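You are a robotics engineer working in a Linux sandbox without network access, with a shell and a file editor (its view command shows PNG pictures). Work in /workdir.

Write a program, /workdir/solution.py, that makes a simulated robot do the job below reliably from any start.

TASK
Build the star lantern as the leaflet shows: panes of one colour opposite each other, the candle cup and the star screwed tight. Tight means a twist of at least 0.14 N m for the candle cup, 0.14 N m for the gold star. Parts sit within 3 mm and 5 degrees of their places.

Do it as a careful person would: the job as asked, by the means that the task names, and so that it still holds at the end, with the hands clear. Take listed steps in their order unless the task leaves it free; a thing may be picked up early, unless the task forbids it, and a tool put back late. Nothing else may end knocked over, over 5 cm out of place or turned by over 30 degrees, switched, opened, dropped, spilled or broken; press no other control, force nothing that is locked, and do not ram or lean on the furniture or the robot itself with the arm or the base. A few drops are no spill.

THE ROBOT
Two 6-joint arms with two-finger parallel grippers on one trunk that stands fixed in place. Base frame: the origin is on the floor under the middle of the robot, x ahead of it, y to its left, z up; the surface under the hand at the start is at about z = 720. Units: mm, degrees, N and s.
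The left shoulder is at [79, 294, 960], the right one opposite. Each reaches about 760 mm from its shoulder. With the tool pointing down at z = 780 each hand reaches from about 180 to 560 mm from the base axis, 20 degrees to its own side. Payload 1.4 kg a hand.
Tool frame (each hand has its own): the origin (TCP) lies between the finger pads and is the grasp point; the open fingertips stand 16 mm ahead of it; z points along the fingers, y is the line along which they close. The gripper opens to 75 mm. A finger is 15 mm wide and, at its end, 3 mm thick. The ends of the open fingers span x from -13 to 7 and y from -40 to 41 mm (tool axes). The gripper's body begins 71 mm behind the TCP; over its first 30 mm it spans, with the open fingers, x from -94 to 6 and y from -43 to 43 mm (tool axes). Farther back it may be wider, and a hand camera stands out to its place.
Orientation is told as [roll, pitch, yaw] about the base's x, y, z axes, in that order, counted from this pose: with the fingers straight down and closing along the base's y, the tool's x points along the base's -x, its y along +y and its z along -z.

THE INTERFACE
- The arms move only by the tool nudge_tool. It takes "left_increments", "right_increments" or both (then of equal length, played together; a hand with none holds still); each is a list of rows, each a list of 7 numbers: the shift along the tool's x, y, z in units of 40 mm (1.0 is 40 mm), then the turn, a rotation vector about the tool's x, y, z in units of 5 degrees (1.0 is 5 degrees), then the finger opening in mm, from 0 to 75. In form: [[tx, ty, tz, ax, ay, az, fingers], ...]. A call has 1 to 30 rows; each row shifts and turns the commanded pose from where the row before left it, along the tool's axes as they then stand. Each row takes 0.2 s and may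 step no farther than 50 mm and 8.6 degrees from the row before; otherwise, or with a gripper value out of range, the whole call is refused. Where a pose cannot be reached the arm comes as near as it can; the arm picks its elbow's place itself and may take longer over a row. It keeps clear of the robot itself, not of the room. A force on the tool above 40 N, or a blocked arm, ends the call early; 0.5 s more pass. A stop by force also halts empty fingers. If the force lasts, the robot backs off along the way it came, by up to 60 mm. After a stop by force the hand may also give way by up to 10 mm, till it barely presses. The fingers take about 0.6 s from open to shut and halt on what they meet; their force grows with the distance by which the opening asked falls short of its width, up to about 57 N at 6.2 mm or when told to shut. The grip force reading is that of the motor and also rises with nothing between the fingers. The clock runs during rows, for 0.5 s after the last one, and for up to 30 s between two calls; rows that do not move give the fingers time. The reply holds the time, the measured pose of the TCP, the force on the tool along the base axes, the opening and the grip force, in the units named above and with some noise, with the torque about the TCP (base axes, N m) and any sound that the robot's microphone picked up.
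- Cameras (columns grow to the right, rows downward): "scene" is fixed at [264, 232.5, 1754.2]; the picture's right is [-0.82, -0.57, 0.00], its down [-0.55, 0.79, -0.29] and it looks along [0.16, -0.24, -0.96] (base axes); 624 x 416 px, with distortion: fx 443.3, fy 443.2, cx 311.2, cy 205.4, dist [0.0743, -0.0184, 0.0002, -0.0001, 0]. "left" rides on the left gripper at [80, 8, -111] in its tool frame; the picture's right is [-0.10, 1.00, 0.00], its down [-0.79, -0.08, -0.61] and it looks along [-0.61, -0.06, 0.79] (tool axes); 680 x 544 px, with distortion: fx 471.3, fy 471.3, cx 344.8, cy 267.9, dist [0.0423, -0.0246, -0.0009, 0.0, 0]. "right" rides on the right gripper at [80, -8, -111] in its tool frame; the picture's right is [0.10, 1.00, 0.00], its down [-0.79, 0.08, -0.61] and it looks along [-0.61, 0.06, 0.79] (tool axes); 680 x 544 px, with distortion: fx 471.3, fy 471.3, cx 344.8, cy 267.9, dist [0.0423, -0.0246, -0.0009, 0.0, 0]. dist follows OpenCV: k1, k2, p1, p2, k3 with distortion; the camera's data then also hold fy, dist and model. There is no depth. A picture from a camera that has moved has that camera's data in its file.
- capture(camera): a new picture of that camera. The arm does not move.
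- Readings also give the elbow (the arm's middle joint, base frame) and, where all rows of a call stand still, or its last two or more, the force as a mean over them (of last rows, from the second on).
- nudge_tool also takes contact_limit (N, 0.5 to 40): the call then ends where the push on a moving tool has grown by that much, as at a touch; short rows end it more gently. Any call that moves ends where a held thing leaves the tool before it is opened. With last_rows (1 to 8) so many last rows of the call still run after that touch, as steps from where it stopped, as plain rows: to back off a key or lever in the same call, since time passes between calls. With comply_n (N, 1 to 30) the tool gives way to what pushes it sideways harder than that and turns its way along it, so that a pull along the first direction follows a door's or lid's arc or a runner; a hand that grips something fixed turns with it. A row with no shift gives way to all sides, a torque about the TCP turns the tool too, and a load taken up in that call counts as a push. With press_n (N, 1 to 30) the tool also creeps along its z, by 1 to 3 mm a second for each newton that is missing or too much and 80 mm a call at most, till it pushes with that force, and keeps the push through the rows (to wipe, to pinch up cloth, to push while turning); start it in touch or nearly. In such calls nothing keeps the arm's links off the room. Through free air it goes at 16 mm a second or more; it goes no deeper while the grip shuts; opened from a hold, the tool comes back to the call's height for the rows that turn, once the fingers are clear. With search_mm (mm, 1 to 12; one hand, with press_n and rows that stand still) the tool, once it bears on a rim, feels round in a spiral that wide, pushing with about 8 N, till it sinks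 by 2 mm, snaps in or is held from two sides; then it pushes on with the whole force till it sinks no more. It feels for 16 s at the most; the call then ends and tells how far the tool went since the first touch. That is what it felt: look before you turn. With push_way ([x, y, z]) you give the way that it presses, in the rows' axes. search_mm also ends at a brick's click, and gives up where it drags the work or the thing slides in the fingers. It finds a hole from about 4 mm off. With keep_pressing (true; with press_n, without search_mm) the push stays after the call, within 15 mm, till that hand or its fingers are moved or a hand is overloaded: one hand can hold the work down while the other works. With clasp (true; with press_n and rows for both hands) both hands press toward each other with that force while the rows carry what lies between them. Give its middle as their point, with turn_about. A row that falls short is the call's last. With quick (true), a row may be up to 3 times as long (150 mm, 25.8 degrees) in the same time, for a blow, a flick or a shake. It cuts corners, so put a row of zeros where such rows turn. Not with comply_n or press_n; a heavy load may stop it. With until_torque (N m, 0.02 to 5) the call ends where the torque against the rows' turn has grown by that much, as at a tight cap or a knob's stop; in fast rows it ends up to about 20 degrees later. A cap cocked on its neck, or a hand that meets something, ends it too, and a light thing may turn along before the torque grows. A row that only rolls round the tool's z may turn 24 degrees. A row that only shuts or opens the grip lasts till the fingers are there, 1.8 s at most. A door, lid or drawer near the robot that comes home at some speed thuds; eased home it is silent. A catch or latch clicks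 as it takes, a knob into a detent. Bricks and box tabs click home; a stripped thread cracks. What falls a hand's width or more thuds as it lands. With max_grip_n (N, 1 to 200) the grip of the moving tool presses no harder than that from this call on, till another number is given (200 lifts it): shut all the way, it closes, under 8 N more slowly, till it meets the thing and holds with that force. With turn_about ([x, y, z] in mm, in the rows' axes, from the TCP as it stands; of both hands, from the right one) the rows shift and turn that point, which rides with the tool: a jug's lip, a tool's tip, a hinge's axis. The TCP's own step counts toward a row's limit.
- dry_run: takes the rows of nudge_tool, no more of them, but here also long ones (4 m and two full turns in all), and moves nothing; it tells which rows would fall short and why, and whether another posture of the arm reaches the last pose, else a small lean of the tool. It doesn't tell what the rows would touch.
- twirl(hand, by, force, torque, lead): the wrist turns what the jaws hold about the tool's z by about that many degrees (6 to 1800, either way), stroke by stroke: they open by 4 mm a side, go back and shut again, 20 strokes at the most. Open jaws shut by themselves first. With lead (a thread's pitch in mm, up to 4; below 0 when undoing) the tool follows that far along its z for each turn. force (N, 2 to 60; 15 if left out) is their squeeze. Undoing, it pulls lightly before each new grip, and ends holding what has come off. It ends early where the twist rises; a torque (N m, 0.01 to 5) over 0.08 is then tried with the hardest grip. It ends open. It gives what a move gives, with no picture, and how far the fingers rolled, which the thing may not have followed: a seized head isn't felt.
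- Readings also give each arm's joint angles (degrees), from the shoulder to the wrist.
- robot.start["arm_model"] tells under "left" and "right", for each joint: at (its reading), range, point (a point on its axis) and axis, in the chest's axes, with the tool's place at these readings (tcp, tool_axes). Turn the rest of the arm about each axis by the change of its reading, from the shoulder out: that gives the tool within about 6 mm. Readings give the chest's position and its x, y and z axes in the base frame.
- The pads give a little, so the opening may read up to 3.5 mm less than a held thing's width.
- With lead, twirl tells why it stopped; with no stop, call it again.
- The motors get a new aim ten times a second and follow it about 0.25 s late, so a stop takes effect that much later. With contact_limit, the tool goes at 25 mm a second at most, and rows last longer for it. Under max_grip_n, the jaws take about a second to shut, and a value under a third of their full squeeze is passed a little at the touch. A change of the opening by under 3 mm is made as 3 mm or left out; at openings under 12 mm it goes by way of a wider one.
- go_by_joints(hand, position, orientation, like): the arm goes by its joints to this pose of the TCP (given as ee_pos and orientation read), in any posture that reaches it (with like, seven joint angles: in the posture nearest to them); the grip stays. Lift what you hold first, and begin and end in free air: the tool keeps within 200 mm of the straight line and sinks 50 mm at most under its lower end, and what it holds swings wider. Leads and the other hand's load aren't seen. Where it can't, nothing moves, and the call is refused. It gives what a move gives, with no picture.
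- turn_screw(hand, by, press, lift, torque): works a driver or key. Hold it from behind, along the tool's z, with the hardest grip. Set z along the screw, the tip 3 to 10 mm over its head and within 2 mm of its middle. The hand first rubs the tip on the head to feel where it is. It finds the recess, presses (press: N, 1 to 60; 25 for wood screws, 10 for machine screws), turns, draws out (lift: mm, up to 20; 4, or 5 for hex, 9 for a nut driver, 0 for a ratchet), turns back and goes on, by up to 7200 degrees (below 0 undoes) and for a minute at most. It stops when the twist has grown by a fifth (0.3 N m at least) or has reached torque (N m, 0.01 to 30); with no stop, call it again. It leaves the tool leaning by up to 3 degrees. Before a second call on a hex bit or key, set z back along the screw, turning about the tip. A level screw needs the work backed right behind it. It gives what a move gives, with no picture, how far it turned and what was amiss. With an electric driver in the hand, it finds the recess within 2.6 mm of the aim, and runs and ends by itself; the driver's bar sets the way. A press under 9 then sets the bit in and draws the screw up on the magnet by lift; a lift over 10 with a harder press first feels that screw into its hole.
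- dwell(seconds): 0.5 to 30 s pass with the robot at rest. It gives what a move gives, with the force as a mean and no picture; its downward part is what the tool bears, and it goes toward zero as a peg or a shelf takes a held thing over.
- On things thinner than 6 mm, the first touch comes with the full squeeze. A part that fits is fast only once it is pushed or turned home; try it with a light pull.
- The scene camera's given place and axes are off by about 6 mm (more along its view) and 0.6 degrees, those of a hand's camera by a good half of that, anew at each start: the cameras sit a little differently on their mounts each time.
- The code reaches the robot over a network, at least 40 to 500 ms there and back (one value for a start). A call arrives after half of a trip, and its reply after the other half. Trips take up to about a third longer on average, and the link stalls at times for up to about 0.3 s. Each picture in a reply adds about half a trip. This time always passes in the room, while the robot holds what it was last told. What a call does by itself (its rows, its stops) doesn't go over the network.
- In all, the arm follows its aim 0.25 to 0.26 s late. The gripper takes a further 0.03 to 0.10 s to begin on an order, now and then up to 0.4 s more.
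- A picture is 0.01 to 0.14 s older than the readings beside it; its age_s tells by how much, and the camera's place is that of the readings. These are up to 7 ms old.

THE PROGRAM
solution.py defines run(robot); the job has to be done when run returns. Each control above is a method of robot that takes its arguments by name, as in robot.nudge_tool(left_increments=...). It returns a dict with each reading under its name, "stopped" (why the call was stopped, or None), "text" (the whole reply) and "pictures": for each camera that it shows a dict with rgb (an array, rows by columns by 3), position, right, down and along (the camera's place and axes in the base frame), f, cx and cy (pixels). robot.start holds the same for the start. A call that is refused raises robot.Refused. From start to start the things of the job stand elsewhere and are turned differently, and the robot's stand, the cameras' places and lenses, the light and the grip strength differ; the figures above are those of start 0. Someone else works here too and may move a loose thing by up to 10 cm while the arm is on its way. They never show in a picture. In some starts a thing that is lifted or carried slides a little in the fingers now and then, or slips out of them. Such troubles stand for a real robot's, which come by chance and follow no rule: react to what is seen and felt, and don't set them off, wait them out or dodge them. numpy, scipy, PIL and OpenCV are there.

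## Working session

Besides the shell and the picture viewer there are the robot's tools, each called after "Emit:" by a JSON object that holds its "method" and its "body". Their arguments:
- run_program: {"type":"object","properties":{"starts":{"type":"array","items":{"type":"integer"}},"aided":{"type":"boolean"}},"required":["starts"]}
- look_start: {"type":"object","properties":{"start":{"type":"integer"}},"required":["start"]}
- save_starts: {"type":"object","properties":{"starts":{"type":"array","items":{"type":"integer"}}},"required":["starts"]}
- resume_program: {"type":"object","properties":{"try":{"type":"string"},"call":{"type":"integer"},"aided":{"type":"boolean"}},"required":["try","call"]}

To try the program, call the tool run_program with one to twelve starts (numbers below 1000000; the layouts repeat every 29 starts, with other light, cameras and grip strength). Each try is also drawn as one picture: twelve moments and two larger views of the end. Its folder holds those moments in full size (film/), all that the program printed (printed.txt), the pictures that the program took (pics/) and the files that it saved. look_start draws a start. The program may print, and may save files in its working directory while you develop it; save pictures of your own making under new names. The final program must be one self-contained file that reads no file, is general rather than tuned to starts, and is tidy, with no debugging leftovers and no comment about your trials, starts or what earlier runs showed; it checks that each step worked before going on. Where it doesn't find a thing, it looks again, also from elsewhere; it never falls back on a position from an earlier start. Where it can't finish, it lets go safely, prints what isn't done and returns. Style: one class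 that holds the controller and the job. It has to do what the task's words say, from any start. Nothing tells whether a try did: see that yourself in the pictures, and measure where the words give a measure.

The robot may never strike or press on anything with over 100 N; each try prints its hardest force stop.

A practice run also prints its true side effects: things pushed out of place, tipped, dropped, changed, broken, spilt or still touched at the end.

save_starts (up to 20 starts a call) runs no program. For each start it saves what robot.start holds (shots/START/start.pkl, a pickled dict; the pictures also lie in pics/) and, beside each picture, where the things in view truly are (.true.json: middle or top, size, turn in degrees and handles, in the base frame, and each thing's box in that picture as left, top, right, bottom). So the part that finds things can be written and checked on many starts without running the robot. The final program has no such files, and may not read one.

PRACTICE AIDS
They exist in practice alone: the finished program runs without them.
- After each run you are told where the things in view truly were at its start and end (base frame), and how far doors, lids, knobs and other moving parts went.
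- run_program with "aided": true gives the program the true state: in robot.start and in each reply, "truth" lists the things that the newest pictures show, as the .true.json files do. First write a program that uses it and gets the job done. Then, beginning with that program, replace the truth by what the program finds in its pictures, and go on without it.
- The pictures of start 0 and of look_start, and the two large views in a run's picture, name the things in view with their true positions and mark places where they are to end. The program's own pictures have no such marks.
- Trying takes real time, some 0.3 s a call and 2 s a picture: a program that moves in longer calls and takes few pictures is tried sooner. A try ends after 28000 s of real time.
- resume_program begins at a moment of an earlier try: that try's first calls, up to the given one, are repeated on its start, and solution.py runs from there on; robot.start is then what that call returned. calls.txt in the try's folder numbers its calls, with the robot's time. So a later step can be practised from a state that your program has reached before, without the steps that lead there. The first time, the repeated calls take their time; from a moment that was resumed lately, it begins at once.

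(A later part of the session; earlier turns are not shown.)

```bash
cd /workdir && cat src/a_head.py src/a_const.py src/a_parts.py src/b0_init.py
```

```text
"""Builds the star lantern with two soft arms, guided by edge models fitted to camera pictures.

Units are mm, degrees, N and s. Poses are 4x4 matrices. Every part has its origin at the middle of its foot.
"""
import itertools
from types import SimpleNamespace as Record

import cv2
import numpy as np
from numpy.lib.stride_tricks import sliding_window_view
from scipy.sparse.csgraph import dijkstra
from scipy.spatial import ConvexHull
from scipy.spatial.transform import Rotation

cv2.setNumThreads(1)

X, Y, Z = np.eye(3)
DOWN = np.diag([-1.0, 1.0, -1.0])
SQUARE = np.array([(1, 1), (-1, 1), (-1, -1), (1, -1)], float)


def unit(vectors):
    return vectors / np.maximum(np.linalg.norm(vectors, axis=-1, keepdims=True), 1e-9)


def rotation(vector):
    return cv2.Rodrigues(np.radians(np.asarray(vector, float)))[0]


def pose(position=(0, 0, 0), axes=np.eye(3)):
    matrix = np.eye(4)
    matrix[:3, :3], matrix[:3, 3] = axes, position
    return matrix


def spun(angle, axis=Z):
    return pose(axes=rotation(angle * np.asarray(axis, float)))


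def inverse(matrix):
    return np.linalg.inv(matrix)


def placed(matrix, points):
    return np.asarray(points, float) @ matrix[:3, :3].T + matrix[:3, 3]


def difference(new, old):
    """The shift and the turn, in base axes, that take one pose to another."""
    relative = new[:3, :3] @ old[:3, :3].T
    return np.r_[new[:3, 3] - old[:3, 3], np.degrees(cv2.Rodrigues(relative)[0].ravel())]


def moved(matrix, change):
    change = np.r_[change, np.zeros(6 - len(change))]
    return pose(matrix[:3, 3] + change[:3], rotation(change[3:]) @ matrix[:3, :3])


def lifted(matrix, height):
    return pose(height * Z) @ matrix


def held_at(position, yaw, tilt, side=0):
    """A tool pose: fingers down, tipped forward by tilt and then swung round by yaw."""
    return pose(position, rotation(yaw * Z) @ rotation(-tilt * Y) @ rotation(side * X) @ DOWN)


def ramp(values, low, high):
    return np.clip((values - low) / (high - low), 0, 1)


def spread(shift, turn):
    return np.diag(np.r_[np.ones(3) * shift, np.ones(3) * turn] ** 2)


def rectangle(x0, x1, y0, y1, z):
    return np.array([(x1, y1, z), (x0, y1, z), (x0, y0, z), (x1, y0, z)], float)


def square(half, z, x=0, y=0):
    return rectangle(x - half, x + half, y - half, y + half, z)


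def circle(radius, z, count=20):
    angles = np.arange(count) * 2 * np.pi / count
    return np.c_[radius * np.cos(angles), radius * np.sin(angles), np.full(count, z)]


def loop(corners):
    return list(zip(corners, np.roll(corners, -1, axis=0)))


def cage(bottom, top):
    return loop(bottom) + loop(top) + list(zip(bottom, top))


def block(x0, x1, y0, y1, z0, z1):
    return np.r_[rectangle(x0, x1, y0, y1, z0), rectangle(x0, x1, y0, y1, z1)]


def pillar(half, z0, z1, x=0, y=0):
    return np.r_[square(half, z0, x, y), square(half, z1, x, y)]


def drum(radius, z0, z1):
    return np.r_[circle(radius, z0, 10), circle(radius, z1, 10)]


def faces(corners):
    """Fourteen planes (normal, distance), some perhaps repeated, that bound the convex hull of some corners."""
    planes = ConvexHull(corners).equations * [1, 1, 1, -1]
    return np.resize(planes[np.unique(planes.round(2) + 0.0, axis=0, return_index=True)[1]], (14, 4))


def filling(corners):
    """The corners of a convex solid and a coarse grid of points in it."""
    ticks = [np.linspace(low, high, int((high - low) / 15) + 2) for low, high in zip(corners.min(0), corners.max(0))]
    grid, planes = np.stack(np.meshgrid(*ticks), -1).reshape(-1, 3), faces(corners)
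    return np.r_[corners, grid[(grid @ planes[:, :3].T - planes[:, 3]).max(1) < 0.5]]


def shape(edges=(), solids=(), rods=(), **more):
    """Edges and round walls (radius, foot, top) show in pictures; convex solids hide and obstruct."""
    boxes = [block(*np.c_[solid.min(0), solid.max(0)].ravel()) for solid in solids]
    cloud = np.concatenate([filling(solid) for solid in solids]) if 'colour' in more else None
    return Record(edges=np.array(edges, float).reshape(-1, 2, 3), rods=rods, boxes=np.reshape(boxes, (-1, 8, 3)),
                  planes=np.reshape([faces(solid) for solid in solids], (-1, 14, 4)), solids=solids, cloud=cloud, **more)


def solids_of(bodies):
    """The planes and bounding corners of some bodies' solids in the base frame, widened by each body's blur."""
    planes, boxes = [], []
    for body in bodies:
        normals = body.shape.planes[..., :3] @ body.pose[:3, :3].T
        distances = body.shape.planes[..., 3] + normals @ body.pose[:3, 3] + getattr(body, 'blur', 0)
        planes.append(np.dstack([normals, distances]))
        boxes.append(placed(body.pose, body.shape.boxes))
    return np.concatenate(planes), np.concatenate(boxes)


# The arm: each joint's plane of turning and its offset from the joint before, and the tool on the last one.
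HINGES = [(0, 1), (2, 0), (2, 0), (2, 0), (1, 2), (0, 1)]
LINKS = np.array([(0, 0, 0), (20, 0, 0), (0, 0, 264), (245, 0, 60), (0, 0, -74), (0, 0, 0)], float)
FLANGE = pose((-44, 0, -166.35), DOWN)
LOWEST, HIGHEST = np.array([-140, -80, -65, -175, -86, -115]), np.array([140, 112, 82, -5, 86, 115])
FRICTION = np.array([0.55, 1.7, 1.2, 1.0, 0.8, 0.97])
BACKLASH = np.array([0.13, 0.02, 0.02, 0.02, 0.07, 0.04])
SAG = np.array([0, 0.4, 0, 0, 0, 0])
STIFFNESS = np.radians([80e3, 80e3, 80e3, 12e3, 12e3, 12e3])

# How far the true arm may be from its readings: stand, joint offsets, sag under load, play under load, free play.
ARM_DOUBT = np.array([11, 8, 3, 0.2, 0.2, 0.4, 0.8, 0.8, 1.0, 2.2, 2.2, 2.2, 0, 0.5, 0.5, 0.6, 0.5, 0.2,
                      0, 0, 0, 0.3, 0.4, 0.3, 0.15, 0.1, 0.1, 0.2, 0.3, 0.35])

# A finger's outline as its own camera sees it, with y counted from the finger's inner face.
FINGER_OUTLINE = np.array([(9.3, 24.1, -56.5), (8.6, 15.8, -34.5), (8.1, 7.6, -13.7), (8, 5.1, 0.7), (7.8, 3, 13.5),
                           (7.8, 0.2, 12.5), (-2.6, 0.2, 12.7), (-13.9, 0.3, 1.1), (-24.5, 0.8, -11.4),
                           (-41.9, 2.1, -30.7)])
# Its cross sections: z, far edge x, thickness.
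FINGER_SECTIONS = np.array([(14, -3, 3), (-14, -27, 8), (-35, -48, 16), (-60, -88, 26), (-70, -88, 27)], float)


def finger_shape(sign):
    cuts = [rectangle(far, 8.5, 0, sign * thickness, z) for z, far, thickness in FINGER_SECTIONS]
    return shape(solids=[np.r_[a, b] for a, b in zip(cuts, cuts[1:])])


def finger_balls():
    """Balls (x, y, z, radius) that fill a finger."""
    balls = []
    for z in (12.5, 7, 1, -6, -14, -23, -33, -45, -58):
        far, thickness = (np.interp(-z, -FINGER_SECTIONS[:, 0], FINGER_SECTIONS[:, n]) for n in (1, 2))
        radius = thickness / 2
        count = int((8.5 - far) / (thickness + 4)) + 2
        balls += [(x, radius, z, radius) for x in np.linspace(8.5 - radius, far + radius, count)]
    return np.array(balls)


FINGERS = {sign: finger_shape(sign) for sign in (-1, 1)}
FINGER_BALLS = finger_balls()
PALM = shape(solids=[block(-94, 10, -66, 66, -101, -62)])

# Solids and balls of the links, by the frame that they ride on: shoulder, elbow, wrist pitch, tool.
LINK_SHAPES = {
    0: shape(solids=[block(-45, 45, -42, 42, -40, 310)]),
    1: shape(solids=[block(-20, 275, -32, 32, 25, 95)]),
    2: shape(solids=[block(-32, 70, -34, 34, -40, 32), block(30, 102, -30, 30, -104, -40)]),
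    4: shape(solids=[block(-94, 10, -45, 45, -101, -61), drum(30, -196, -101) + (-44, 0, 0),
                     block(-20, 100, -10, 10, -132, -118), block(72, 106, -24, 24, -140, -104)]),
}
LINK_BALLS = {
    1: np.array([(x, 0, 60, 38) for x in range(0, 241, 40)], float),
    2: np.array([(0, 0, 0, 42), (40, 0, -20, 36), (55, 0, -74, 34), (80, 0, -74, 34)], float),
    4: np.array([(x, y, -83, 20) for x in (-76, -53, -31, -9) for y in (-27, 0, 27)]
                + [(-44, 0, z, 32) for z in (-115, -140, -166)] + [(x, 0, -125, 10) for x in (0, 20, 40, 60)]
                + [(88, y, -121, 22) for y in (-6, 6)], float),
}

STAND_OFF = 45
SPARE = 16
HOVER = 22


def board_shape():
    """The board with its racks, holders and corner brackets. Its origin lies under the middle of the base."""
    racks = [block(-148, -112, 176, 404, 0, 13.7), block(-175, -65, -400.3, -209.3, 0, 19.9)]
    edges = loop(rectangle(-214.8, 124.8, -419.8, 419.8, 0))
    edges += [edge for rack in racks for edge in cage(rack[:4], rack[4:])]
    edges += [edge for radius in (12.5, 18.1) for edge in loop(circle(radius, 7) + (-159.8, -139.8, 0))]
    solids = racks + [drum(18, 0, 7) + (-160, -140, 0), pillar(2.5, 0, 6, -80, -140), block(-215, 125, -420, 420, -9, 0)]
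    for signs in SQUARE:
        corners = np.array([(66, 36), (75.7, 36), (75.7, 75.7), (36, 75.7), (36, 66)]) * signs
        top = np.c_[corners, np.full(5, 7.7)]
        edges += loop(top)[:4] + loop(top * (1, 1, 0))[:4]
        solids += [block(top[2, 0], end[0], top[2, 1], end[1], 0, 8) for end in top[::4]]
    return shape(edges, solids)


def plate_edges(hole):
    holes = [edge for corner in 50 * SQUARE for z in (0.3, 17.7) for edge in loop(square(hole, z, *corner))]
    return cage(square(64.9, 0.3), square(64.9, 17.7)) + holes


def post_shape():
    """A post with tenons at both ends and grooves in its -x and +y faces."""
    edges = cage(square(9.9, 14), square(9.9, 142)) + cage(square(5, 1), square(5, 155))
    for side in (-2.05, 2.05):
        edges += [((-9.9, side, 14), (-9.9, side, 142)), ((side, 9.9, 14), (side, 9.9, 142))]
    return shape(edges, [pillar(9.9, 14, 142), pillar(5, 0.5, 155.5)], colour='post', middle=78)


def star_shape():
    angles, radii = np.arange(10) * np.pi / 5, np.tile([22, 9.5], 5)
    rim, hubs = np.c_[radii * np.sin(angles), 0 * angles, 33 + radii * np.cos(angles)], [(0, 5, 33), (0, -5, 33)]
    edges = loop(rim) + loop(circle(12.9, 1.2)) + loop(circle(12.9, 14.8))
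    edges += [(corner, hub) for corner in rim[::2] for hub in hubs]
    points = [np.r_[rim[[n - 1, n, n + 1]], hubs] for n in range(0, 10, 2)]
    return shape(edges, [drum(13, 0.5, 15.5)] + points, [(12.9, 1.2, 14.8)], colour='brass', middle=22)


def pane_shape():
    corners = block(-44, 44, -1.45, 1.45, 0, 127)
    return shape(cage(corners[:4], corners[4:]), [corners], colour='glass', middle=63.5)


SHAPES = {
    'board': board_shape(),
    'base': shape(plate_edges(5.5) + loop(circle(3, 27, 8)), [pillar(64.9, 0, 17.7), drum(3, 17, 27)], [(3, 18, 27)],
                  colour='wood', middle=9),
    'cup': shape(loop(circle(16, 0.2)) + loop(circle(16, 29.8)) + loop(circle(13, 29.8)), [drum(16, 0, 29.8)],
                 [(16, 0, 30)], colour='brass', middle=15),
    'candle': shape(loop(circle(11, 0)) + loop(circle(11, 68.5)), [drum(11, 0, 68.5), drum(7, 68, 72), drum(1, 72, 80)],
                    [(11, 0, 68.5)], colour='wax', middle=36),
    'post': post_shape(),
    'pane': pane_shape(),
    'frame': shape(plate_edges(5.8) + cage(square(35.2, 0.3), square(35.2, 17.7)),
                   [placed(spun(90 * n), block(35.2, 64.9, -64.9, 64.9, 0.3, 17.7)) for n in range(4)],
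                   colour='wood', middle=9),
    'roof': shape(cage(square(72.4, 12), square(14.9, 47)) + cage(square(14.9, 47), square(14.9, 69))[4:]
                  + loop(circle(3, 77.5, 8)),
                  [np.r_[square(72.4, 10), square(72.4, 12), square(14.9, 47)], pillar(14.9, 47, 69),
                   pillar(34, 0, 10), drum(3, 69, 77.5)], [(3, 69, 77.5)], colour='tin', middle=30),
    'star': star_shape(),
}

# Room to keep out of, in the board's frame: the table, the leaflet behind the board and what lies beside it.
SURROUNDINGS = shape(solids=[block(-900, 600, -1200, 1200, -200, -9), block(-20, 500, -800, -445, -9, 135),
                             np.r_[rectangle(138, 600, -330, 330, -9), rectangle(215, 600, -330, 330, 300)]])

POST_RACK = [(-130, 200 + 60 * n, 0) for n in range(4)]
PANE_RACK = [(-120, -227 - 52 * n, 0) for n in range(4)]


def handling(kind, width, spots, yaws, tilts, turns, best_tilt, backs=(0,), **more):
    """The grips on a part (tool poses in its frame), how handy each is, and the turns that leave the part alike."""
    planes = solids_of([Record(shape=PALM, pose=np.eye(4), blur=3)] + [
        Record(shape=form, pose=pose(sign * (width / 2 + 1.5) * Y)) for sign, form in FINGERS.items()])[0]
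    grips, merits = [], []
    for spot, yaw, tilt, back in itertools.product(spots, yaws, tilts, backs):
        grip = held_at(spot, yaw, tilt) @ pose(-back * Z)
        points = placed(inverse(grip), SHAPES[kind].cloud)
        if (planes[..., :3] @ points.T - planes[..., 3:]).max(1).min() > 0:
            grips.append(grip)
            merits.append(-abs(tilt - best_tilt) / 150 - 0.05 * spots.index(spot) - 0.03 * back)
    return Record(width=width, grips=np.array(grips), merits=np.array(merits), turns=np.array(turns), **more)


def all_round(count):
    return [spun(360 * n / count) for n in range(count)]


def heights(*values):
    return [(0, 0, value) for value in values]


# The lift clears a part's rack, the entry is how far above its seat a part first meets the lantern, and the
# slack (shifts and turns in its own axes) is how far it may be off there. The stances are the ways in which it
# comes to rest: its tip, its roll and the height of its middle.
HANDLING = {
    'cup': handling('cup', 32, heights(21, 25), [0], range(-40, 131, 5), all_round(24), 35, lift=30, entry=9,
                    slack=(0.4, 0.4, 2, 1.2, 1.2, 30), stances=[(0, 0, 15)]),
    'candle': handling('candle', 22, heights(52, 58), [0], range(-40, 91, 10), all_round(24), 35, (0, 6), lift=30, entry=16,
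                       slack=(0.8, 0.8, 2, 2, 2, 30), stances=[(0, 0, 36)]),
    'post': handling('post', 20, heights(112, 128, 95), range(0, 360, 90), range(-90, 91, 10),
                     [np.eye(4), pose(156 * Z) @ spun(180, unit(Y - X))], 35, (0, 8), lift=34, entry=14,
                     slack=(0.5, 0.5, 2, 1.2, 1.2, 1.5), stances=[(90, 0, 10), (90, 180, 10)]),
    'pane': handling('pane', 3, [(x, 0, z) for z in (112, 119) for x in (0, 15, -15)], [0], range(-90, 96, 5), all_round(2),
                     60, lift=40, entry=128, slack=(0.6, 0.3, 2, 1, 0.7, 0.4), stances=[]),
    'frame': handling('frame', 30, [(x, y, z) for z in (17, 20) for x in (0, 10, -10) for y in (50, -50)], [0],
                      range(-40, 61, 10), all_round(4), 30, lift=30, entry=14, slack=(0.5, 0.5, 2, 0.7, 0.7, 0.5),
                      stances=[(0, 0, 9)]),
    'roof': handling('roof', 30, heights(62, 66), [0], range(-50, 91, 10), all_round(4), 35, lift=30, entry=10,
                     slack=(0.5, 0.5, 2, 1, 1, 1), stances=[(0, 0, 30)]),
    'star': handling('star', 26, heights(12, 17, 6), (0, 60, 75, 90, 105, 120), range(-140, 151, 10), all_round(2), 80, (0, 5, 9),
                     lift=30, entry=9, slack=(0.4, 0.4, 2, 1.2, 1.2, 30), stances=[(0, 0, 22), (105, 0, 9.8)]),
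}

# Where each part belongs in the base's frame. Posts and panes are given by the turn about the base's middle.
SEATS = {'cup': pose(18 * Z), 'candle': pose(32 * Z), 'post': pose((50, -50, 4)), 'pane': pose((0, 50, 18)),
         'frame': pose(146 * Z), 'roof': pose(154 * Z), 'star': pose(223 * Z)}

# The parts that are screwed on: the heights and tilts of the grips that may turn them, and the push that steadies them.
TURNING_SQUEEZE, TIGHT = 28, 0.22
THREADED = {'cup': Record(grips=[(23, 35), (23, 45), (24, 53), (23, 20)], push=2), 'star': Record(grips=[(12.5, 80), (13, 88)], push=4)}


class Setback(Exception):
    """A step has gone wrong and has to be begun again."""


class LanternBuilder:
    """Drives the robot through the steps of the leaflet."""

    def __init__(self, robot):
        self.robot = robot
        self.random = np.random.default_rng(0)
        self.arms = [self.arm_of('left', 1), self.arm_of('right', -1)]
        self.things, self.greys, self.unrest = [], {}, 0
        self.board = self.base = self.scene_pose = None
        self.read(robot.start)

    def arm_of(self, name, side):
        points = np.array(self.robot.start['arm_model'][name]['point']) + self.robot.start['chest position']
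        return Record(name=name, side=side, foot=np.r_[points[0, :2], points[1, 2]], joints=np.zeros(6), aimed=None,
                      home=np.array([38.0 * side, -12, 14, -28, 0, 0]), opening=75, squeeze=15, held=None, grasp=None,
                      grasp_doubt=None, soon=[], stop=None, adrift=False,
                      errors=np.zeros(30), doubt=np.diag(ARM_DOUBT ** 2), mount=None, mount_score=-1, lens=None,
                      drag=np.array([FRICTION + SAG, FRICTION - SAG]), kick=np.array([FRICTION + SAG, FRICTION - SAG]) * 1.1)

    def add(self, kind, where=None):
        part = Record(kind=kind, shape=SHAPES[kind], colour=getattr(SHAPES[kind], 'colour', None), pose=where, guess=where,
                      spread=spread(1, 1), firm=where is not None, seat=None, riders=[], carrier=None)
        self.things.append(part)
        return part
```

```bash
cd /workdir && cat src/b_kin.py src/b_arm.py src/b_plan.py
```

```text
    # ---------------------------------------------------------------- kinematics
    # Joint angles are counted alike for both arms: azimuth, three pitches, wrist yaw and wrist roll.

    @staticmethod
    def links(arm, joints):
        """The frames at shoulder, elbow, wrist pitch, wrist centre and tool, for any number of postures."""
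        angles = np.radians(joints)
        frames, here = [], pose(arm.foot)
        for angle, (a, b), offset in zip(np.moveaxis(angles, -1, 0), HINGES, LINKS):
            step = np.tile(np.eye(4), np.shape(angle) + (1, 1))
            step[..., a, a] = step[..., b, b] = np.cos(angle)
            step[..., b, a], step[..., a, b], step[..., :3, 3] = np.sin(angle), -np.sin(angle), offset
            here = here @ step
            frames.append(here)
        return np.array(frames[1:5] + [here @ FLANGE])

    def forward(self, arm, joints):
        return self.links(arm, joints)[-1]

    @staticmethod
    def backward(arm, tools):
        """The joint angles of tool poses; NaN where they are out of reach."""
        wrist = tools @ inverse(FLANGE)
        x, y, z = np.moveaxis(wrist[..., :3, 3] - arm.foot, -1, 0)
        azimuth = np.arctan2(y, x)
        cos, sin = np.cos(azimuth)[..., None], np.sin(azimuth)[..., None]
        out, side = cos * wrist[..., 0, :3] + sin * wrist[..., 1, :3], cos * wrist[..., 1, :3] - sin * wrist[..., 0, :3]
        pitch = np.arctan2(out[..., 2], wrist[..., 2, 2])
        out, up = np.hypot(x, y) - LINKS[1][0] - LINKS[4][2] * np.sin(pitch), z - LINKS[4][2] * np.cos(pitch)
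        upper, fore = LINKS[2][2], np.linalg.norm(LINKS[3])
        bend = (out ** 2 + up ** 2 - upper ** 2 - fore ** 2) / (2 * upper * fore)
        bend = np.arccos(np.where(np.abs(bend) < 1, bend, np.nan))
        shoulder = np.arctan2(out, up) - np.arctan2(fore * np.sin(bend), upper + fore * np.cos(bend))
        elbow = bend - np.arctan2(LINKS[3][0], LINKS[3][2])
        wrist_pitch = (pitch - shoulder - elbow + 1.5 * np.pi) % (2 * np.pi) - 1.5 * np.pi
        return np.degrees(np.stack([azimuth, shoulder, elbow, wrist_pitch, -np.arcsin(np.clip(side[..., 2], -1, 1)),
                                    np.arctan2(side[..., 0], side[..., 1])], -1))

    def jacobian(self, arm, joints, point):
        """How a point that rides on the tool shifts and turns per degree of each joint."""
        shoulder, elbow, pitch, centre, tool = self.links(arm, joints)
        axes = np.array([Z, shoulder[:3, 1], elbow[:3, 1], pitch[:3, 1], centre[:3, 0], centre[:3, 2]])
        origins = np.array([arm.foot, shoulder[:3, 3], elbow[:3, 3], pitch[:3, 3], centre[:3, 3], centre[:3, 3]])
        return np.c_[np.radians(np.cross(axes, point - origins)), axes].T

    # ---------------------------------------------------------------- where the arms truly are

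    def loads(self, arm, joints):
        """The hand's weight on each joint, scaled to about one."""
        frames = self.links(arm, joints)
        middle = frames[4] @ (-35, 0, -110, 1)
        levers = [np.cross(frames[n, ..., :3, axis], (middle - frames[n, ..., 3])[..., :3])[..., 2] / -scale
                  for n, axis, scale in ((0, 1, 450), (1, 1, 300), (2, 1, 120), (3, 0, 70), (3, 2, 12))]
        return np.stack([0 * levers[0]] + levers, -1)

    def skew(self, arm, joints):
        """By how much the joints truly stand off their readings, as far as the pictures have shown."""
        load = self.loads(arm, joints)
        _, offset, sag, play, free = arm.errors.reshape(5, 6)
        return offset + sag * load + play * np.tanh(5 * load) + free

    @staticmethod
    def stand(arm):
        return moved(pose(arm.foot), arm.errors[:6]) @ pose(-arm.foot)

    def true_links(self, arm, joints=None):
        joints = arm.joints if joints is None else joints
        return self.stand(arm) @ self.links(arm, joints + self.skew(arm, joints))

    def tool(self, arm, joints=None):
        return self.true_links(arm, joints)[-1]

    def reach(self, arm, tools):
        """The joint readings at which the true tool has these poses; NaN where it cannot."""
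        true = self.backward(arm, inverse(self.stand(arm)) @ tools)
        joints, near = true.copy(), ((true > LOWEST - 8) & (true < HIGHEST + 8)).all(-1)
        joints[near] -= self.skew(arm, true[near] - self.skew(arm, true[near]))
        return np.where(((joints > LOWEST) & (joints < HIGHEST)).all(-1, keepdims=True), joints, np.nan)

    def error_map(self, arm, point):
        """How each of the arm's errors shifts and turns a point that rides on the tool."""
        jacobian, load = self.jacobian(arm, arm.joints, point), self.loads(arm, arm.joints)
        stand = np.eye(6)
        stand[:3, 3:] = np.radians(np.cross(np.eye(3), point - arm.foot)).T
        return np.c_[stand, jacobian, jacobian * load, jacobian * np.tanh(5 * load), jacobian]

    def learn(self, arm, view):
        """Takes a hand camera's fitted pose into the estimate of its arm's errors."""
        gain = arm.doubt @ self.error_map(arm, view.guess[:3, 3]).T @ np.linalg.inv(view.spread)
        arm.errors = arm.errors + gain @ difference(view.pose, view.guess)
        kept = np.linalg.inv(np.linalg.inv(view.spread) + np.linalg.inv(9 * view.doubt))
        arm.doubt = arm.doubt - gain @ (view.spread - kept) @ gain.T
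        self.carry_along(arm)

    def carry_along(self, arm):
        if arm.held:
            arm.held.pose = self.tool(arm) @ arm.grasp

    def read(self, reply):
        """Takes over the readings of a reply. The tool's pose refines the coarser joint readings."""
        self.reply = reply
        for arm in self.arms:
            read = np.array(reply[arm.name + '_joint angles'])[[0, 1, 3, 4, 5, 6]]
            joints = (read - (0, 0, 90, 90, 90, 0)) * (-arm.side, 1, 1, 1, arm.side, arm.side)
            axes = Rotation.from_euler('xyz', reply[arm.name + '_orientation'], degrees=True).as_matrix() @ DOWN
            tool, scale = pose(reply[arm.name + '_ee_pos'], axes), np.array([3, 3, 3, 1, 1, 1.0])
            jacobian = self.jacobian(arm, joints, tool[:3, 3]) / scale[:, None]
            miss = difference(tool, self.forward(arm, joints)) / scale
            joints = joints + np.linalg.solve(jacobian.T @ jacobian + np.eye(6), jacobian.T @ miss)
            joints = np.clip(arm.joints, joints - BACKLASH, joints + BACKLASH)
            fade = np.r_[np.ones(24), np.exp(-np.abs(joints - arm.joints) / 8)]
            arm.errors = arm.errors * fade
            arm.doubt = arm.doubt * np.outer(fade, fade) + np.diag((1 - fade ** 2) * ARM_DOUBT ** 2)
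            arm.joints, arm.width = joints, reply[arm.name + '_gripper_width']
            self.carry_along(arm)

    # ---------------------------------------------------------------- moving against joint friction

    @staticmethod
    def resting(arm, joints):
        """The aim that keeps joints in the middle of their friction band."""
        return joints + (arm.drag[1] - arm.drag[0]) / 2

    def anchor(self, arm):
        """Gives the arm an absolute aim where it stands, after a call that has left its aim unknown."""
        for rise in (0, 2):
            arm.aimed = np.clip(self.resting(arm, arm.joints) - (0, rise, 0, 0, 0, 0), LOWEST, HIGHEST)
            tool = self.forward(arm, arm.aimed)
            angles = Rotation.from_matrix(tool[:3, :3] @ DOWN).as_euler('xyz', degrees=True)
            try:
                self.read(self.robot.go_by_joints(hand=arm.name, position=tool[:3, 3].tolist(), orientation=angles.tolist()))
                arm.adrift = False
                return
            except self.robot.Refused:
                continue
        arm.aimed, arm.adrift = arm.joints, True

    def play(self, arm, aims, **options):
        """Sends joint aims, one a row. Tells whether they all ran."""
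        rows = []
        for aim in aims:
            for count in range(1, 9):
                tools = self.forward(arm, np.linspace(arm.aimed, aim, count + 1))
                steps = np.array([difference(step, np.eye(4)) for step in inverse(tools[:-1]) @ tools[1:]])
                if (np.linalg.norm(steps.reshape(-1, 2, 3), axis=2) < (49, 8.4)).all():
                    break
            rows += [[*(step[:3] / 40).tolist(), *(step[3:] / 5).tolist(), float(arm.opening)] for step in steps]
            arm.aimed = aim
        for chunk in np.array_split(rows, -(-len(rows) // 30)):
            self.read(self.robot.nudge_tool(**{arm.name + '_increments': chunk.tolist()}, max_grip_n=arm.squeeze, **options))
            if self.reply['stopped']:
                arm.stop = self.reply['stopped']
                self.anchor(arm)
                return False
        return True

    def lean(self, arm, joints, force, point):
        """How far the aims must lie beyond the joints for a point on the tool to bear on something with a force."""
        return np.degrees(self.jacobian(arm, joints, point)[:3].T @ force) / STIFFNESS

    def follow(self, arm, path, speed=1.0, learn=True, push=None, **options):
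        """Runs along a joint path, with each joint's aim ahead of it by its friction, or keeping up a push."""
        path = np.array(path)
        tools, turns = self.forward(arm, path), np.diff(path, axis=0)
        lengths = np.maximum(np.linalg.norm(np.diff(tools[:, :3, 3], axis=0), axis=1) / 28, np.abs(turns).max(1) / 5)
        marks = np.r_[0, np.cumsum(lengths + 1e-6)]
        share = np.linspace(0, 1, int(1.4 * marks[-1] / speed) + 3)
        share = marks[-1] * share ** 2 * (3 - 2 * share)
        postures = np.array([np.interp(share, marks, column) for column in path.T]).T
        ways, steps = np.zeros(6), np.diff(postures, axis=0)
        aims = []
        for posture, step in zip(postures[1:], steps):
            ways = np.where(np.abs(step) > 0.15 / len(steps), np.sign(step), ways)
            lean = self.lean(arm, posture, *push) if push else 0
            aims.append(self.resting(arm, posture) + ways * arm.drag.mean(0) + lean)
        done = self.play(arm, aims + [aims[-1], aims[-1] if push else self.resting(arm, path[-1])], **options)
        if done and learn:
            short = (path[-1] - arm.joints) * ways
            for joint in np.nonzero(np.abs(steps[-3:].sum(0)) > 0.4)[0]:
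                arm.drag[int(ways[joint] > 0), joint] += np.clip(0.3 * short[joint], -0.1, 0.1)
            arm.drag = np.clip(arm.drag, 0.3 * FRICTION, 2 * FRICTION)
        return done

    def trim(self, arm, goal, point, weights, tries=10):
        """Taps single joints with short pulses until the weighted miss of a point on the tool is below one."""
        choices = np.array(list(itertools.product((0, 1), repeat=6)), float)[1:]
        jacobian = weights @ self.jacobian(arm, goal, point)
        effect = (jacobian ** 2).sum(0)
        for attempt in range(tries):
            miss = jacobian @ (goal - arm.joints)
            if miss @ miss < 1 + 0.2 * max(attempt - 3, 0):
                return True
            used = jacobian * choices[:, None]
            normal = used.transpose(0, 2, 1) @ used + np.diag(0.1 * effect + 1e-3)
            steps = np.linalg.solve(normal, (miss @ used)[..., None])[..., 0]
            scatter = choices * FRICTION * 0.1 + 0.3 * np.abs(steps)
            step = steps[(((miss - steps @ jacobian.T) ** 2).sum(1) + scatter ** 2 @ effect).argmin()]
            ways, before = np.sign(step), arm.joints
            side = (ways > 0).astype(int), np.arange(6)
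            pulse = np.where(ways == 0, self.resting(arm, before), before + ways * arm.kick[side] + step)
            if not self.play(arm, [pulse, pulse, self.resting(arm, before + step)]):
                return False
            gone = (arm.joints - before) * ways
            change = 0.5 * (np.abs(step) - gone) + 0.07 * FRICTION * (gone < 0.04)
            arm.kick[side] += np.abs(ways) * np.clip(change, -0.25 * FRICTION, 0.25 * FRICTION)
            arm.kick = np.clip(arm.kick, 0.4 * FRICTION, 2.5 * FRICTION)
        return np.linalg.norm(jacobian @ (goal - arm.joints)) < 1

    def fingers(self, arm, opening, squeeze=None):
        """Sets the opening, or shuts the fingers with a given force."""
        arm.opening, arm.squeeze = min(opening, 75), squeeze or arm.squeeze
        self.play(arm, [arm.aimed] * (3 if opening == 0 else 1))

    # ---------------------------------------------------------------- keeping clear

    def arm_bodies(self, arm, blur, joints=None, opening=None):
        frames = self.true_links(arm, joints)
        half = (arm.width if opening is None else opening) / 2
        return ([Record(shape=form, pose=frames[n], blur=blur) for n, form in LINK_SHAPES.items()]
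                + [Record(shape=form, pose=frames[4] @ pose(sign * half * Y), blur=blur / 2)
                   for sign, form in FINGERS.items()])

    def other(self, arm):
        return self.arms[arm is self.arms[0]]

    def obstacles(self, arm, ignore=(), partner=True):
        """The solids that an arm has to avoid."""
        skipped = [id(body) for body in (arm.held, *ignore)]
        bodies = [body for body in self.things if id(body) not in skipped and body.pose is not None]
        if self.board:
            bodies.append(Record(shape=SURROUNDINGS, pose=self.board.pose))
        other = self.other(arm)
        postures = [other.joints, *other.soon] if partner else []
        return bodies + [body for posture in postures for body in self.arm_bodies(other, 12, posture)]

    @staticmethod
    def room(points, radii, bodies):
        """For each row of balls, the least distance to the bodies' solids, up to 30."""
        planes, boxes = solids_of(bodies)
        grown = np.concatenate([np.full(len(body.shape.boxes), getattr(body, 'blur', 0)) for body in bodies])[:, None]
        low, high = (boxes.min(1) - grown).astype(np.float32), (boxes.max(1) + grown).astype(np.float32)
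        near = (low < points.max((0, 1)) + 70).all(1) & (high > points.min((0, 1)) - 70).all(1)
        planes, low, high, rough = planes[near], low[near], high[near], points.astype(np.float32)
        apart = sum(np.maximum(np.maximum(low[:, n] - rough[..., n, None], rough[..., n, None] - high[:, n]), 0) ** 2
                    for n in range(3))
        row, ball, solid = np.nonzero(apart < ((radii + 30) ** 2)[:, None])
        beyond = (np.einsum('nkd,nd->nk', planes[solid, :, :3], points[row, ball]) - planes[solid, :, 3]).max(1, initial=-99)
        boxed = np.sqrt(apart[row, ball, solid])
        least = np.full(len(points), 30.0)
        np.minimum.at(least, row, np.where(boxed > 0, np.maximum(beyond, boxed), beyond) - radii[ball])
        return least

    def clearance(self, arm, postures, bodies, opening=None, load=None):
        """How far the arm, with its load (points in the tool's frame), stays from the bodies in each posture."""
        finger = FINGER_BALLS + (0, (arm.width if opening is None else opening) / 2, 0, 0)
        groups = [*LINK_BALLS.items(), (4, finger), (4, finger * (1, -1, 1, 1))]
        if load is not None:
            groups.append((4, np.c_[load, np.zeros(len(load))]))
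        radii, least = np.concatenate([balls[:, 3] for _, balls in groups]), []
        for chunk in np.array_split(postures, len(postures) // 40 + 1):
            frames = self.true_links(arm, chunk)
            points = np.concatenate([balls[:, :3] @ frames[n, :, :3, :3].transpose(0, 2, 1) + frames[n, :, None, :3, 3]
                                     for n, balls in groups], 1)
            trunk = (np.hypot(points[..., 0], np.maximum(np.abs(points[..., 1]) - 330, 0)) - radii - 150
                     + np.maximum(points[..., 2] - radii - 1020, 0))
            least.append(np.minimum(self.room(points, radii, bodies), trunk.min(1)))
        return np.concatenate(least)

    @staticmethod
    def load_of(arm):
        return placed(arm.grasp, arm.held.shape.cloud) if arm.held else None

    def route(self, arm, goal, margin=16):
        """A joint path to a posture that keeps clear of everything, or None."""
        bodies, load = self.obstacles(arm), self.load_of(arm)
        ends = np.array([arm.joints, goal])
        at_ends, weights = self.clearance(arm, ends, bodies, load=load), np.array([9, 9, 7, 4, 3, 2])

        def free(postures):
            away = np.linalg.norm((postures[:, None] - ends) * weights, axis=2)
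            needed = np.minimum(margin, (at_ends - 1.5 + 0.15 * away).min(1))
            fine = self.clearance(arm, postures, bodies, load=load) >= needed
            if arm.held:
                fine &= self.over_table(self.tool(arm, postures)[:, :3, 3]) | (away.min(1) < 80)
            return fine

        nodes, known = ends, {}
        for scatter in (0, 0.15, 0.5, 1, 1.5, 2):
            if scatter:
                share = np.clip(self.random.uniform(-0.5, 1.5, (30, 1)), 0, 1)
                raised = self.random.uniform(2, 30, (30, 1)) * (0, -1, 0.25, 0.6, 0, 0)
                extra = ends[0] + share * (ends[1] - ends[0]) + raised
                extra = np.clip(extra + scatter * self.random.normal(0, (8, 6, 10, 12, 12, 12), (30, 6)), LOWEST, HIGHEST)
                nodes = np.r_[nodes, extra[free(extra)]]
            costs = np.linalg.norm((nodes[:, None] - nodes) * weights, axis=2) + 40
            for _ in range(25):
                for pair, fine in known.items():
                    costs[pair] = costs[pair[::-1]] = costs[pair] * fine
                before, chain = dijkstra(costs, indices=1, return_predecessors=True)[1], [0]
                while before[chain[-1]] >= 0:
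                    chain.append(before[chain[-1]])
                if len(chain) == 1:
                    break
                for a, b in zip(chain, chain[1:]):
                    if (a, b) not in known:
                        known[a, b] = free(np.linspace(nodes[a], nodes[b], int(costs[a, b] / 18) + 1)).all()
                    if not known[a, b]:
                        break
                else:
                    return nodes[chain]
        return None

    def over_table(self, points):
        local = placed(inverse(self.board.pose), points)
        return (local[..., 0] > -262) & (np.abs(local[..., 1]) < 470)

    def travel(self, arm, goal, path=None):
        """Takes the arm to a posture through free air. If the other arm is in the way, that one gives way."""
        other = self.other(arm)
        if np.isnan(goal).any():
            raise Setback(f'a goal of the {arm.name} arm is out of reach')
        if self.clearance(arm, goal[None], self.arm_bodies(other, 12), load=self.load_of(arm))[0] < 15:
            self.travel(other, other.home)
        for _ in range(3):
            path = self.route(arm, goal) if path is None else path
            if path is None and not other.held and np.abs(other.joints - other.home).max() > 5:
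                self.travel(other, other.home)
                path = self.route(arm, goal)
            path = self.route(arm, goal, margin=7) if path is None else path
            if path is None:
                raise Setback(f'no free way for the {arm.name} arm')
            done = self.follow(arm, np.concatenate([np.linspace(a, b, 8) for a, b in zip(path, path[1:])]))
            self.check_hold(arm)
            if done and not arm.adrift and (np.abs(arm.joints - goal) < 1 + 2 * FRICTION).all():
                return
            self.anchor(arm)
            path = None
        raise Setback(f'the {arm.name} arm does not get to its goal')

    @staticmethod
    def leeway(postures):
        """How many degrees the joints have to their limits; negative out of reach."""
        return np.nan_to_num(np.minimum(postures - LOWEST, HIGHEST - postures).min(-1), nan=-1)

    def straight(self, arm, start, end, count=8):
        """The postures along a straight move of the tool; NaN where it leaves the reach."""
        change = difference(end, start)
        return self.reach(arm, np.array([moved(start, share * change) for share in np.linspace(0, 1, count)]))

    def slide(self, arm, goal, speed=0.4, push=None):
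        """Moves the tool straight to a pose, as far as it can reach."""
        path = self.straight(arm, self.tool(arm), goal, 12)
        path = [arm.joints, *path[1:][np.isfinite(path[1:]).all(1)]]
        done = len(path) > 1 and self.follow(arm, path, speed, False, push)
        self.check_hold(arm)
        return done
```

Emit:
{"method": "run_program", "body": {"starts": [0,1,4], "aided": true}}

```text
start 0: the program ran to its end; ended at 2119 s after 1082 calls; force stops 0; side effects: none; picture: runs/023_start0/film.png
truly, at the start (base frame, mm): short candle middle [415.0, -103.0, 765.0], turned -8.0 degrees; grooved post middle [430.0, 210.0, 807.0], turned -90.0 degrees; grooved post middle [430.0, 270.0, 807.0], turned -90.0 degrees; grooved post middle [430.0, 330.0, 807.0], turned -90.0 degrees; grooved post middle [430.0, 390.0, 807.0], turned -90.0 degrees; red pane middle [440.0, -217.0, 793.0], turned 0.0 degrees; green pane middle [440.0, -269.0, 793.0], turned 0.0 degrees; red pane middle [440.0, -321.0, 793.0], turned 0.0 degrees; green pane middle [440.0, -373.0, 793.0], turned 0.0 degrees; top frame middle [588.0, 276.0, 738.0], turned -38.0 degrees; tin roof middle [600.0, -240.0, 768.0], turned -90.0 degrees; candle cup middle [415.0, -41.0, 744.0], turned -148.0 degrees; gold star middle [357.0, -75.0, 737.0], turned 36.0 degrees; lantern board middle [515.0, 10.0, 734.0], turned -90.0 degrees; lantern base middle [560.0, 10.0, 742.0], turned -90.0 degrees; yellow t-shirt middle [685.0, -532.0, 758.0], its own corners (two of the hem, then the upper outer ends) [[687.0, -605.0, 721.0], [677.0, -544.0, 721.0], [771.0, -477.0, 721.0], [605.0, -586.0, 721.0]], the middle of its top edge [687.0, -452.0, 732.0], 18%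 lying open
truly, at the end (base frame, mm): short candle middle [572.0, 7.0, 804.0], turned -73.0 degrees; grooved post middle [474.0, -157.0, 739.0], turned 106.0 degrees; grooved post middle [640.0, 37.0, 821.0], turned -16.0 degrees; grooved post middle [513.0, -24.0, 812.0], turned 160.0 degrees; grooved post middle [607.0, -57.0, 820.0], turned -109.0 degrees; red pane middle [596.0, 13.0, 809.0], turned -92.0 degrees; green pane middle [440.0, -270.0, 793.0], turned 0.0 degrees; red pane middle [440.0, -322.0, 793.0], turned 0.0 degrees; green pane middle [440.0, -374.0, 793.0], turned 0.0 degrees; top frame middle [588.0, 276.0, 738.0], turned -38.0 degrees; tin roof middle [600.0, -240.0, 768.0], turned -90.0 degrees; candle cup middle [580.0, 5.0, 768.0], turned -42.0 degrees; gold star middle [357.0, -75.0, 737.0], turned 36.0 degrees; lantern board middle [515.0, 10.0, 734.0], turned -90.0 degrees; lantern base middle [582.0, 4.0, 748.0], turned -109.0 degrees; lantern leaflet middle [820.0, 107.0, 853.0], turned -84.0 degrees
317 the grip on the post has missed; trying again
340 the grip on the post has missed; trying again
810 no free way for the left arm; trying again
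812 no free way for the left arm; trying again
937 the pane is not on its seat; trying again
962 the pane is not to be found; trying again
982 the pane is not to be found; trying again
1002 the pane is not to be found; trying again
1022 the pane is not to be found; trying again
1042 the pane is not to be found; trying again
1062 the pane is not to be found; trying again
1082 the pane is not to be found; trying again
FAILED 7 far red pane the pane could not be put in

start 1: the program ran to its end; ended at 2863 s after 1495 calls; force stops 0; side effects: none; picture: runs/023_start1/film.png
truly, at the start (base frame, mm): short candle middle [411.0, -105.0, 765.0], turned 36.0 degrees; grooved post middle [480.0, 160.0, 807.0], turned -90.0 degrees; grooved post middle [480.0, 220.0, 807.0], turned -90.0 degrees; grooved post middle [480.0, 280.0, 807.0], turned -90.0 degrees; grooved post middle [480.0, 340.0, 807.0], turned -90.0 degrees; red pane middle [490.0, -267.0, 793.0], turned 0.0 degrees; green pane middle [490.0, -319.0, 793.0], turned 0.0 degrees; red pane middle [490.0, -371.0, 793.0], turned 0.0 degrees; green pane middle [490.0, -423.0, 793.0], turned 0.0 degrees; top frame middle [637.0, 226.0, 738.0], turned 114.0 degrees; tin roof middle [664.0, -382.0, 768.0], turned 120.0 degrees; candle cup middle [532.0, 101.0, 744.0], turned -60.0 degrees; gold star middle [395.0, -184.0, 735.0], turned -26.0 degrees; lantern board middle [565.0, -40.0, 734.0], turned -90.0 degrees; lantern base middle [610.0, -40.0, 742.0], turned -90.0 degrees
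truly, at the end (base frame, mm): short candle middle [610.0, -41.0, 797.0], turned 46.0 degrees; grooved post middle [660.0, 10.0, 811.0], turned 90.0 degrees; grooved post middle [642.0, -77.0, 757.0], turned -105.0 degrees; grooved post middle [560.0, 10.0, 811.0], turned 90.0 degrees; grooved post middle [560.0, -91.0, 811.0], turned -180.0 degrees; red pane middle [490.0, -268.0, 793.0], turned 0.0 degrees; green pane middle [490.0, -320.0, 793.0], turned 0.0 degrees; red pane middle [722.0, -57.0, 753.0], turned 118.0 degrees; green pane middle [490.0, -424.0, 793.0], turned 0.0 degrees; top frame middle [637.0, 226.0, 738.0], turned 114.0 degrees; tin roof middle [664.0, -382.0, 768.0], turned 120.0 degrees; candle cup middle [610.0, -40.0, 762.0], turned -77.0 degrees; gold star middle [391.0, -184.0, 733.0], turned -39.0 degrees; lantern board middle [565.0, -40.0, 734.0], turned -90.0 degrees; lantern base middle [610.0, -40.0, 742.0], turned -90.0 degrees; lantern leaflet middle [885.0, -36.0, 853.0], turned -91.0 degrees
695 the post does not go in; trying again
1309 the pane is not on its seat; trying again
1335 the pane is not to be found; trying again
1355 the pane is not to be found; trying again
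1375 the pane is not to be found; trying again
1395 the pane is not to be found; trying again
1415 the pane is not to be found; trying again
1435 the pane is not to be found; trying again
1455 the pane is not to be found; trying again
1475 the pane is not to be found; trying again
1495 the pane is not to be found; trying again
FAILED 7 far red pane the pane could not be put in

start 4: the program ran to its end; ended at 1511 s after 878 calls; force stops 0; side effects: none; picture: runs/023_start4/film.png
truly, at the start (base frame, mm): short candle middle [469.0, -160.0, 765.0], turned -24.0 degrees; grooved post middle [480.0, 110.0, 807.0], turned -90.0 degrees; grooved post middle [480.0, 170.0, 807.0], turned -90.0 degrees; grooved post middle [480.0, 230.0, 807.0], turned -90.0 degrees; grooved post middle [480.0, 290.0, 807.0], turned -90.0 degrees; red pane middle [490.0, -317.0, 793.0], turned 0.0 degrees; green pane middle [490.0, -369.0, 793.0], turned 0.0 degrees; red pane middle [490.0, -421.0, 793.0], turned 0.0 degrees; green pane middle [490.0, -473.0, 793.0], turned 0.0 degrees; top frame middle [660.0, 198.0, 738.0], turned 90.0 degrees; tin roof middle [656.0, -440.0, 768.0], turned -158.0 degrees; candle cup middle [570.0, 49.0, 744.0], turned -30.0 degrees; gold star middle [397.0, -146.0, 733.0], turned 112.0 degrees
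truly, at the end (base frame, mm): short candle middle [609.0, -89.0, 797.0], turned -24.0 degrees; grooved post middle [659.0, -40.0, 811.0], turned 91.0 degrees; grooved post middle [571.0, -31.0, 757.0], turned 123.0 degrees; grooved post middle [659.0, -140.0, 811.0], turned -90.0 degrees; grooved post middle [559.0, -139.0, 811.0], turned 178.0 degrees; red pane middle [490.0, -312.0, 793.0], turned 0.0 degrees; green pane middle [490.0, -364.0, 793.0], turned 0.0 degrees; red pane middle [490.0, -416.0, 793.0], turned 0.0 degrees; green pane middle [490.0, -468.0, 793.0], turned 0.0 degrees; top frame middle [660.0, 198.0, 738.0], turned 90.0 degrees; tin roof middle [656.0, -440.0, 768.0], turned -158.0 degrees; gold star middle [397.0, -145.0, 733.0], turned 110.0 degrees; lantern base middle [609.0, -90.0, 742.0], turned -90.0 degrees; lantern board middle [565.0, -90.0, 734.0], turned -90.0 degrees; lantern leaflet middle [880.0, -132.0, 853.0], turned -95.0 degrees
646 the post is not on its seat; trying again
878 no grip reaches the post; trying again
878 no grip reaches the post; trying again
878 no grip reaches the post; trying again
878 no grip reaches the post; trying again
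878 no grip reaches the post; trying again
878 no grip reaches the post; trying again
878 no grip reaches the post; trying again
878 no grip reaches the post; trying again
878 no grip reaches the post; trying again
878 no grip reaches the post; trying again
FAILED 6 near left post the post could not be put in
```

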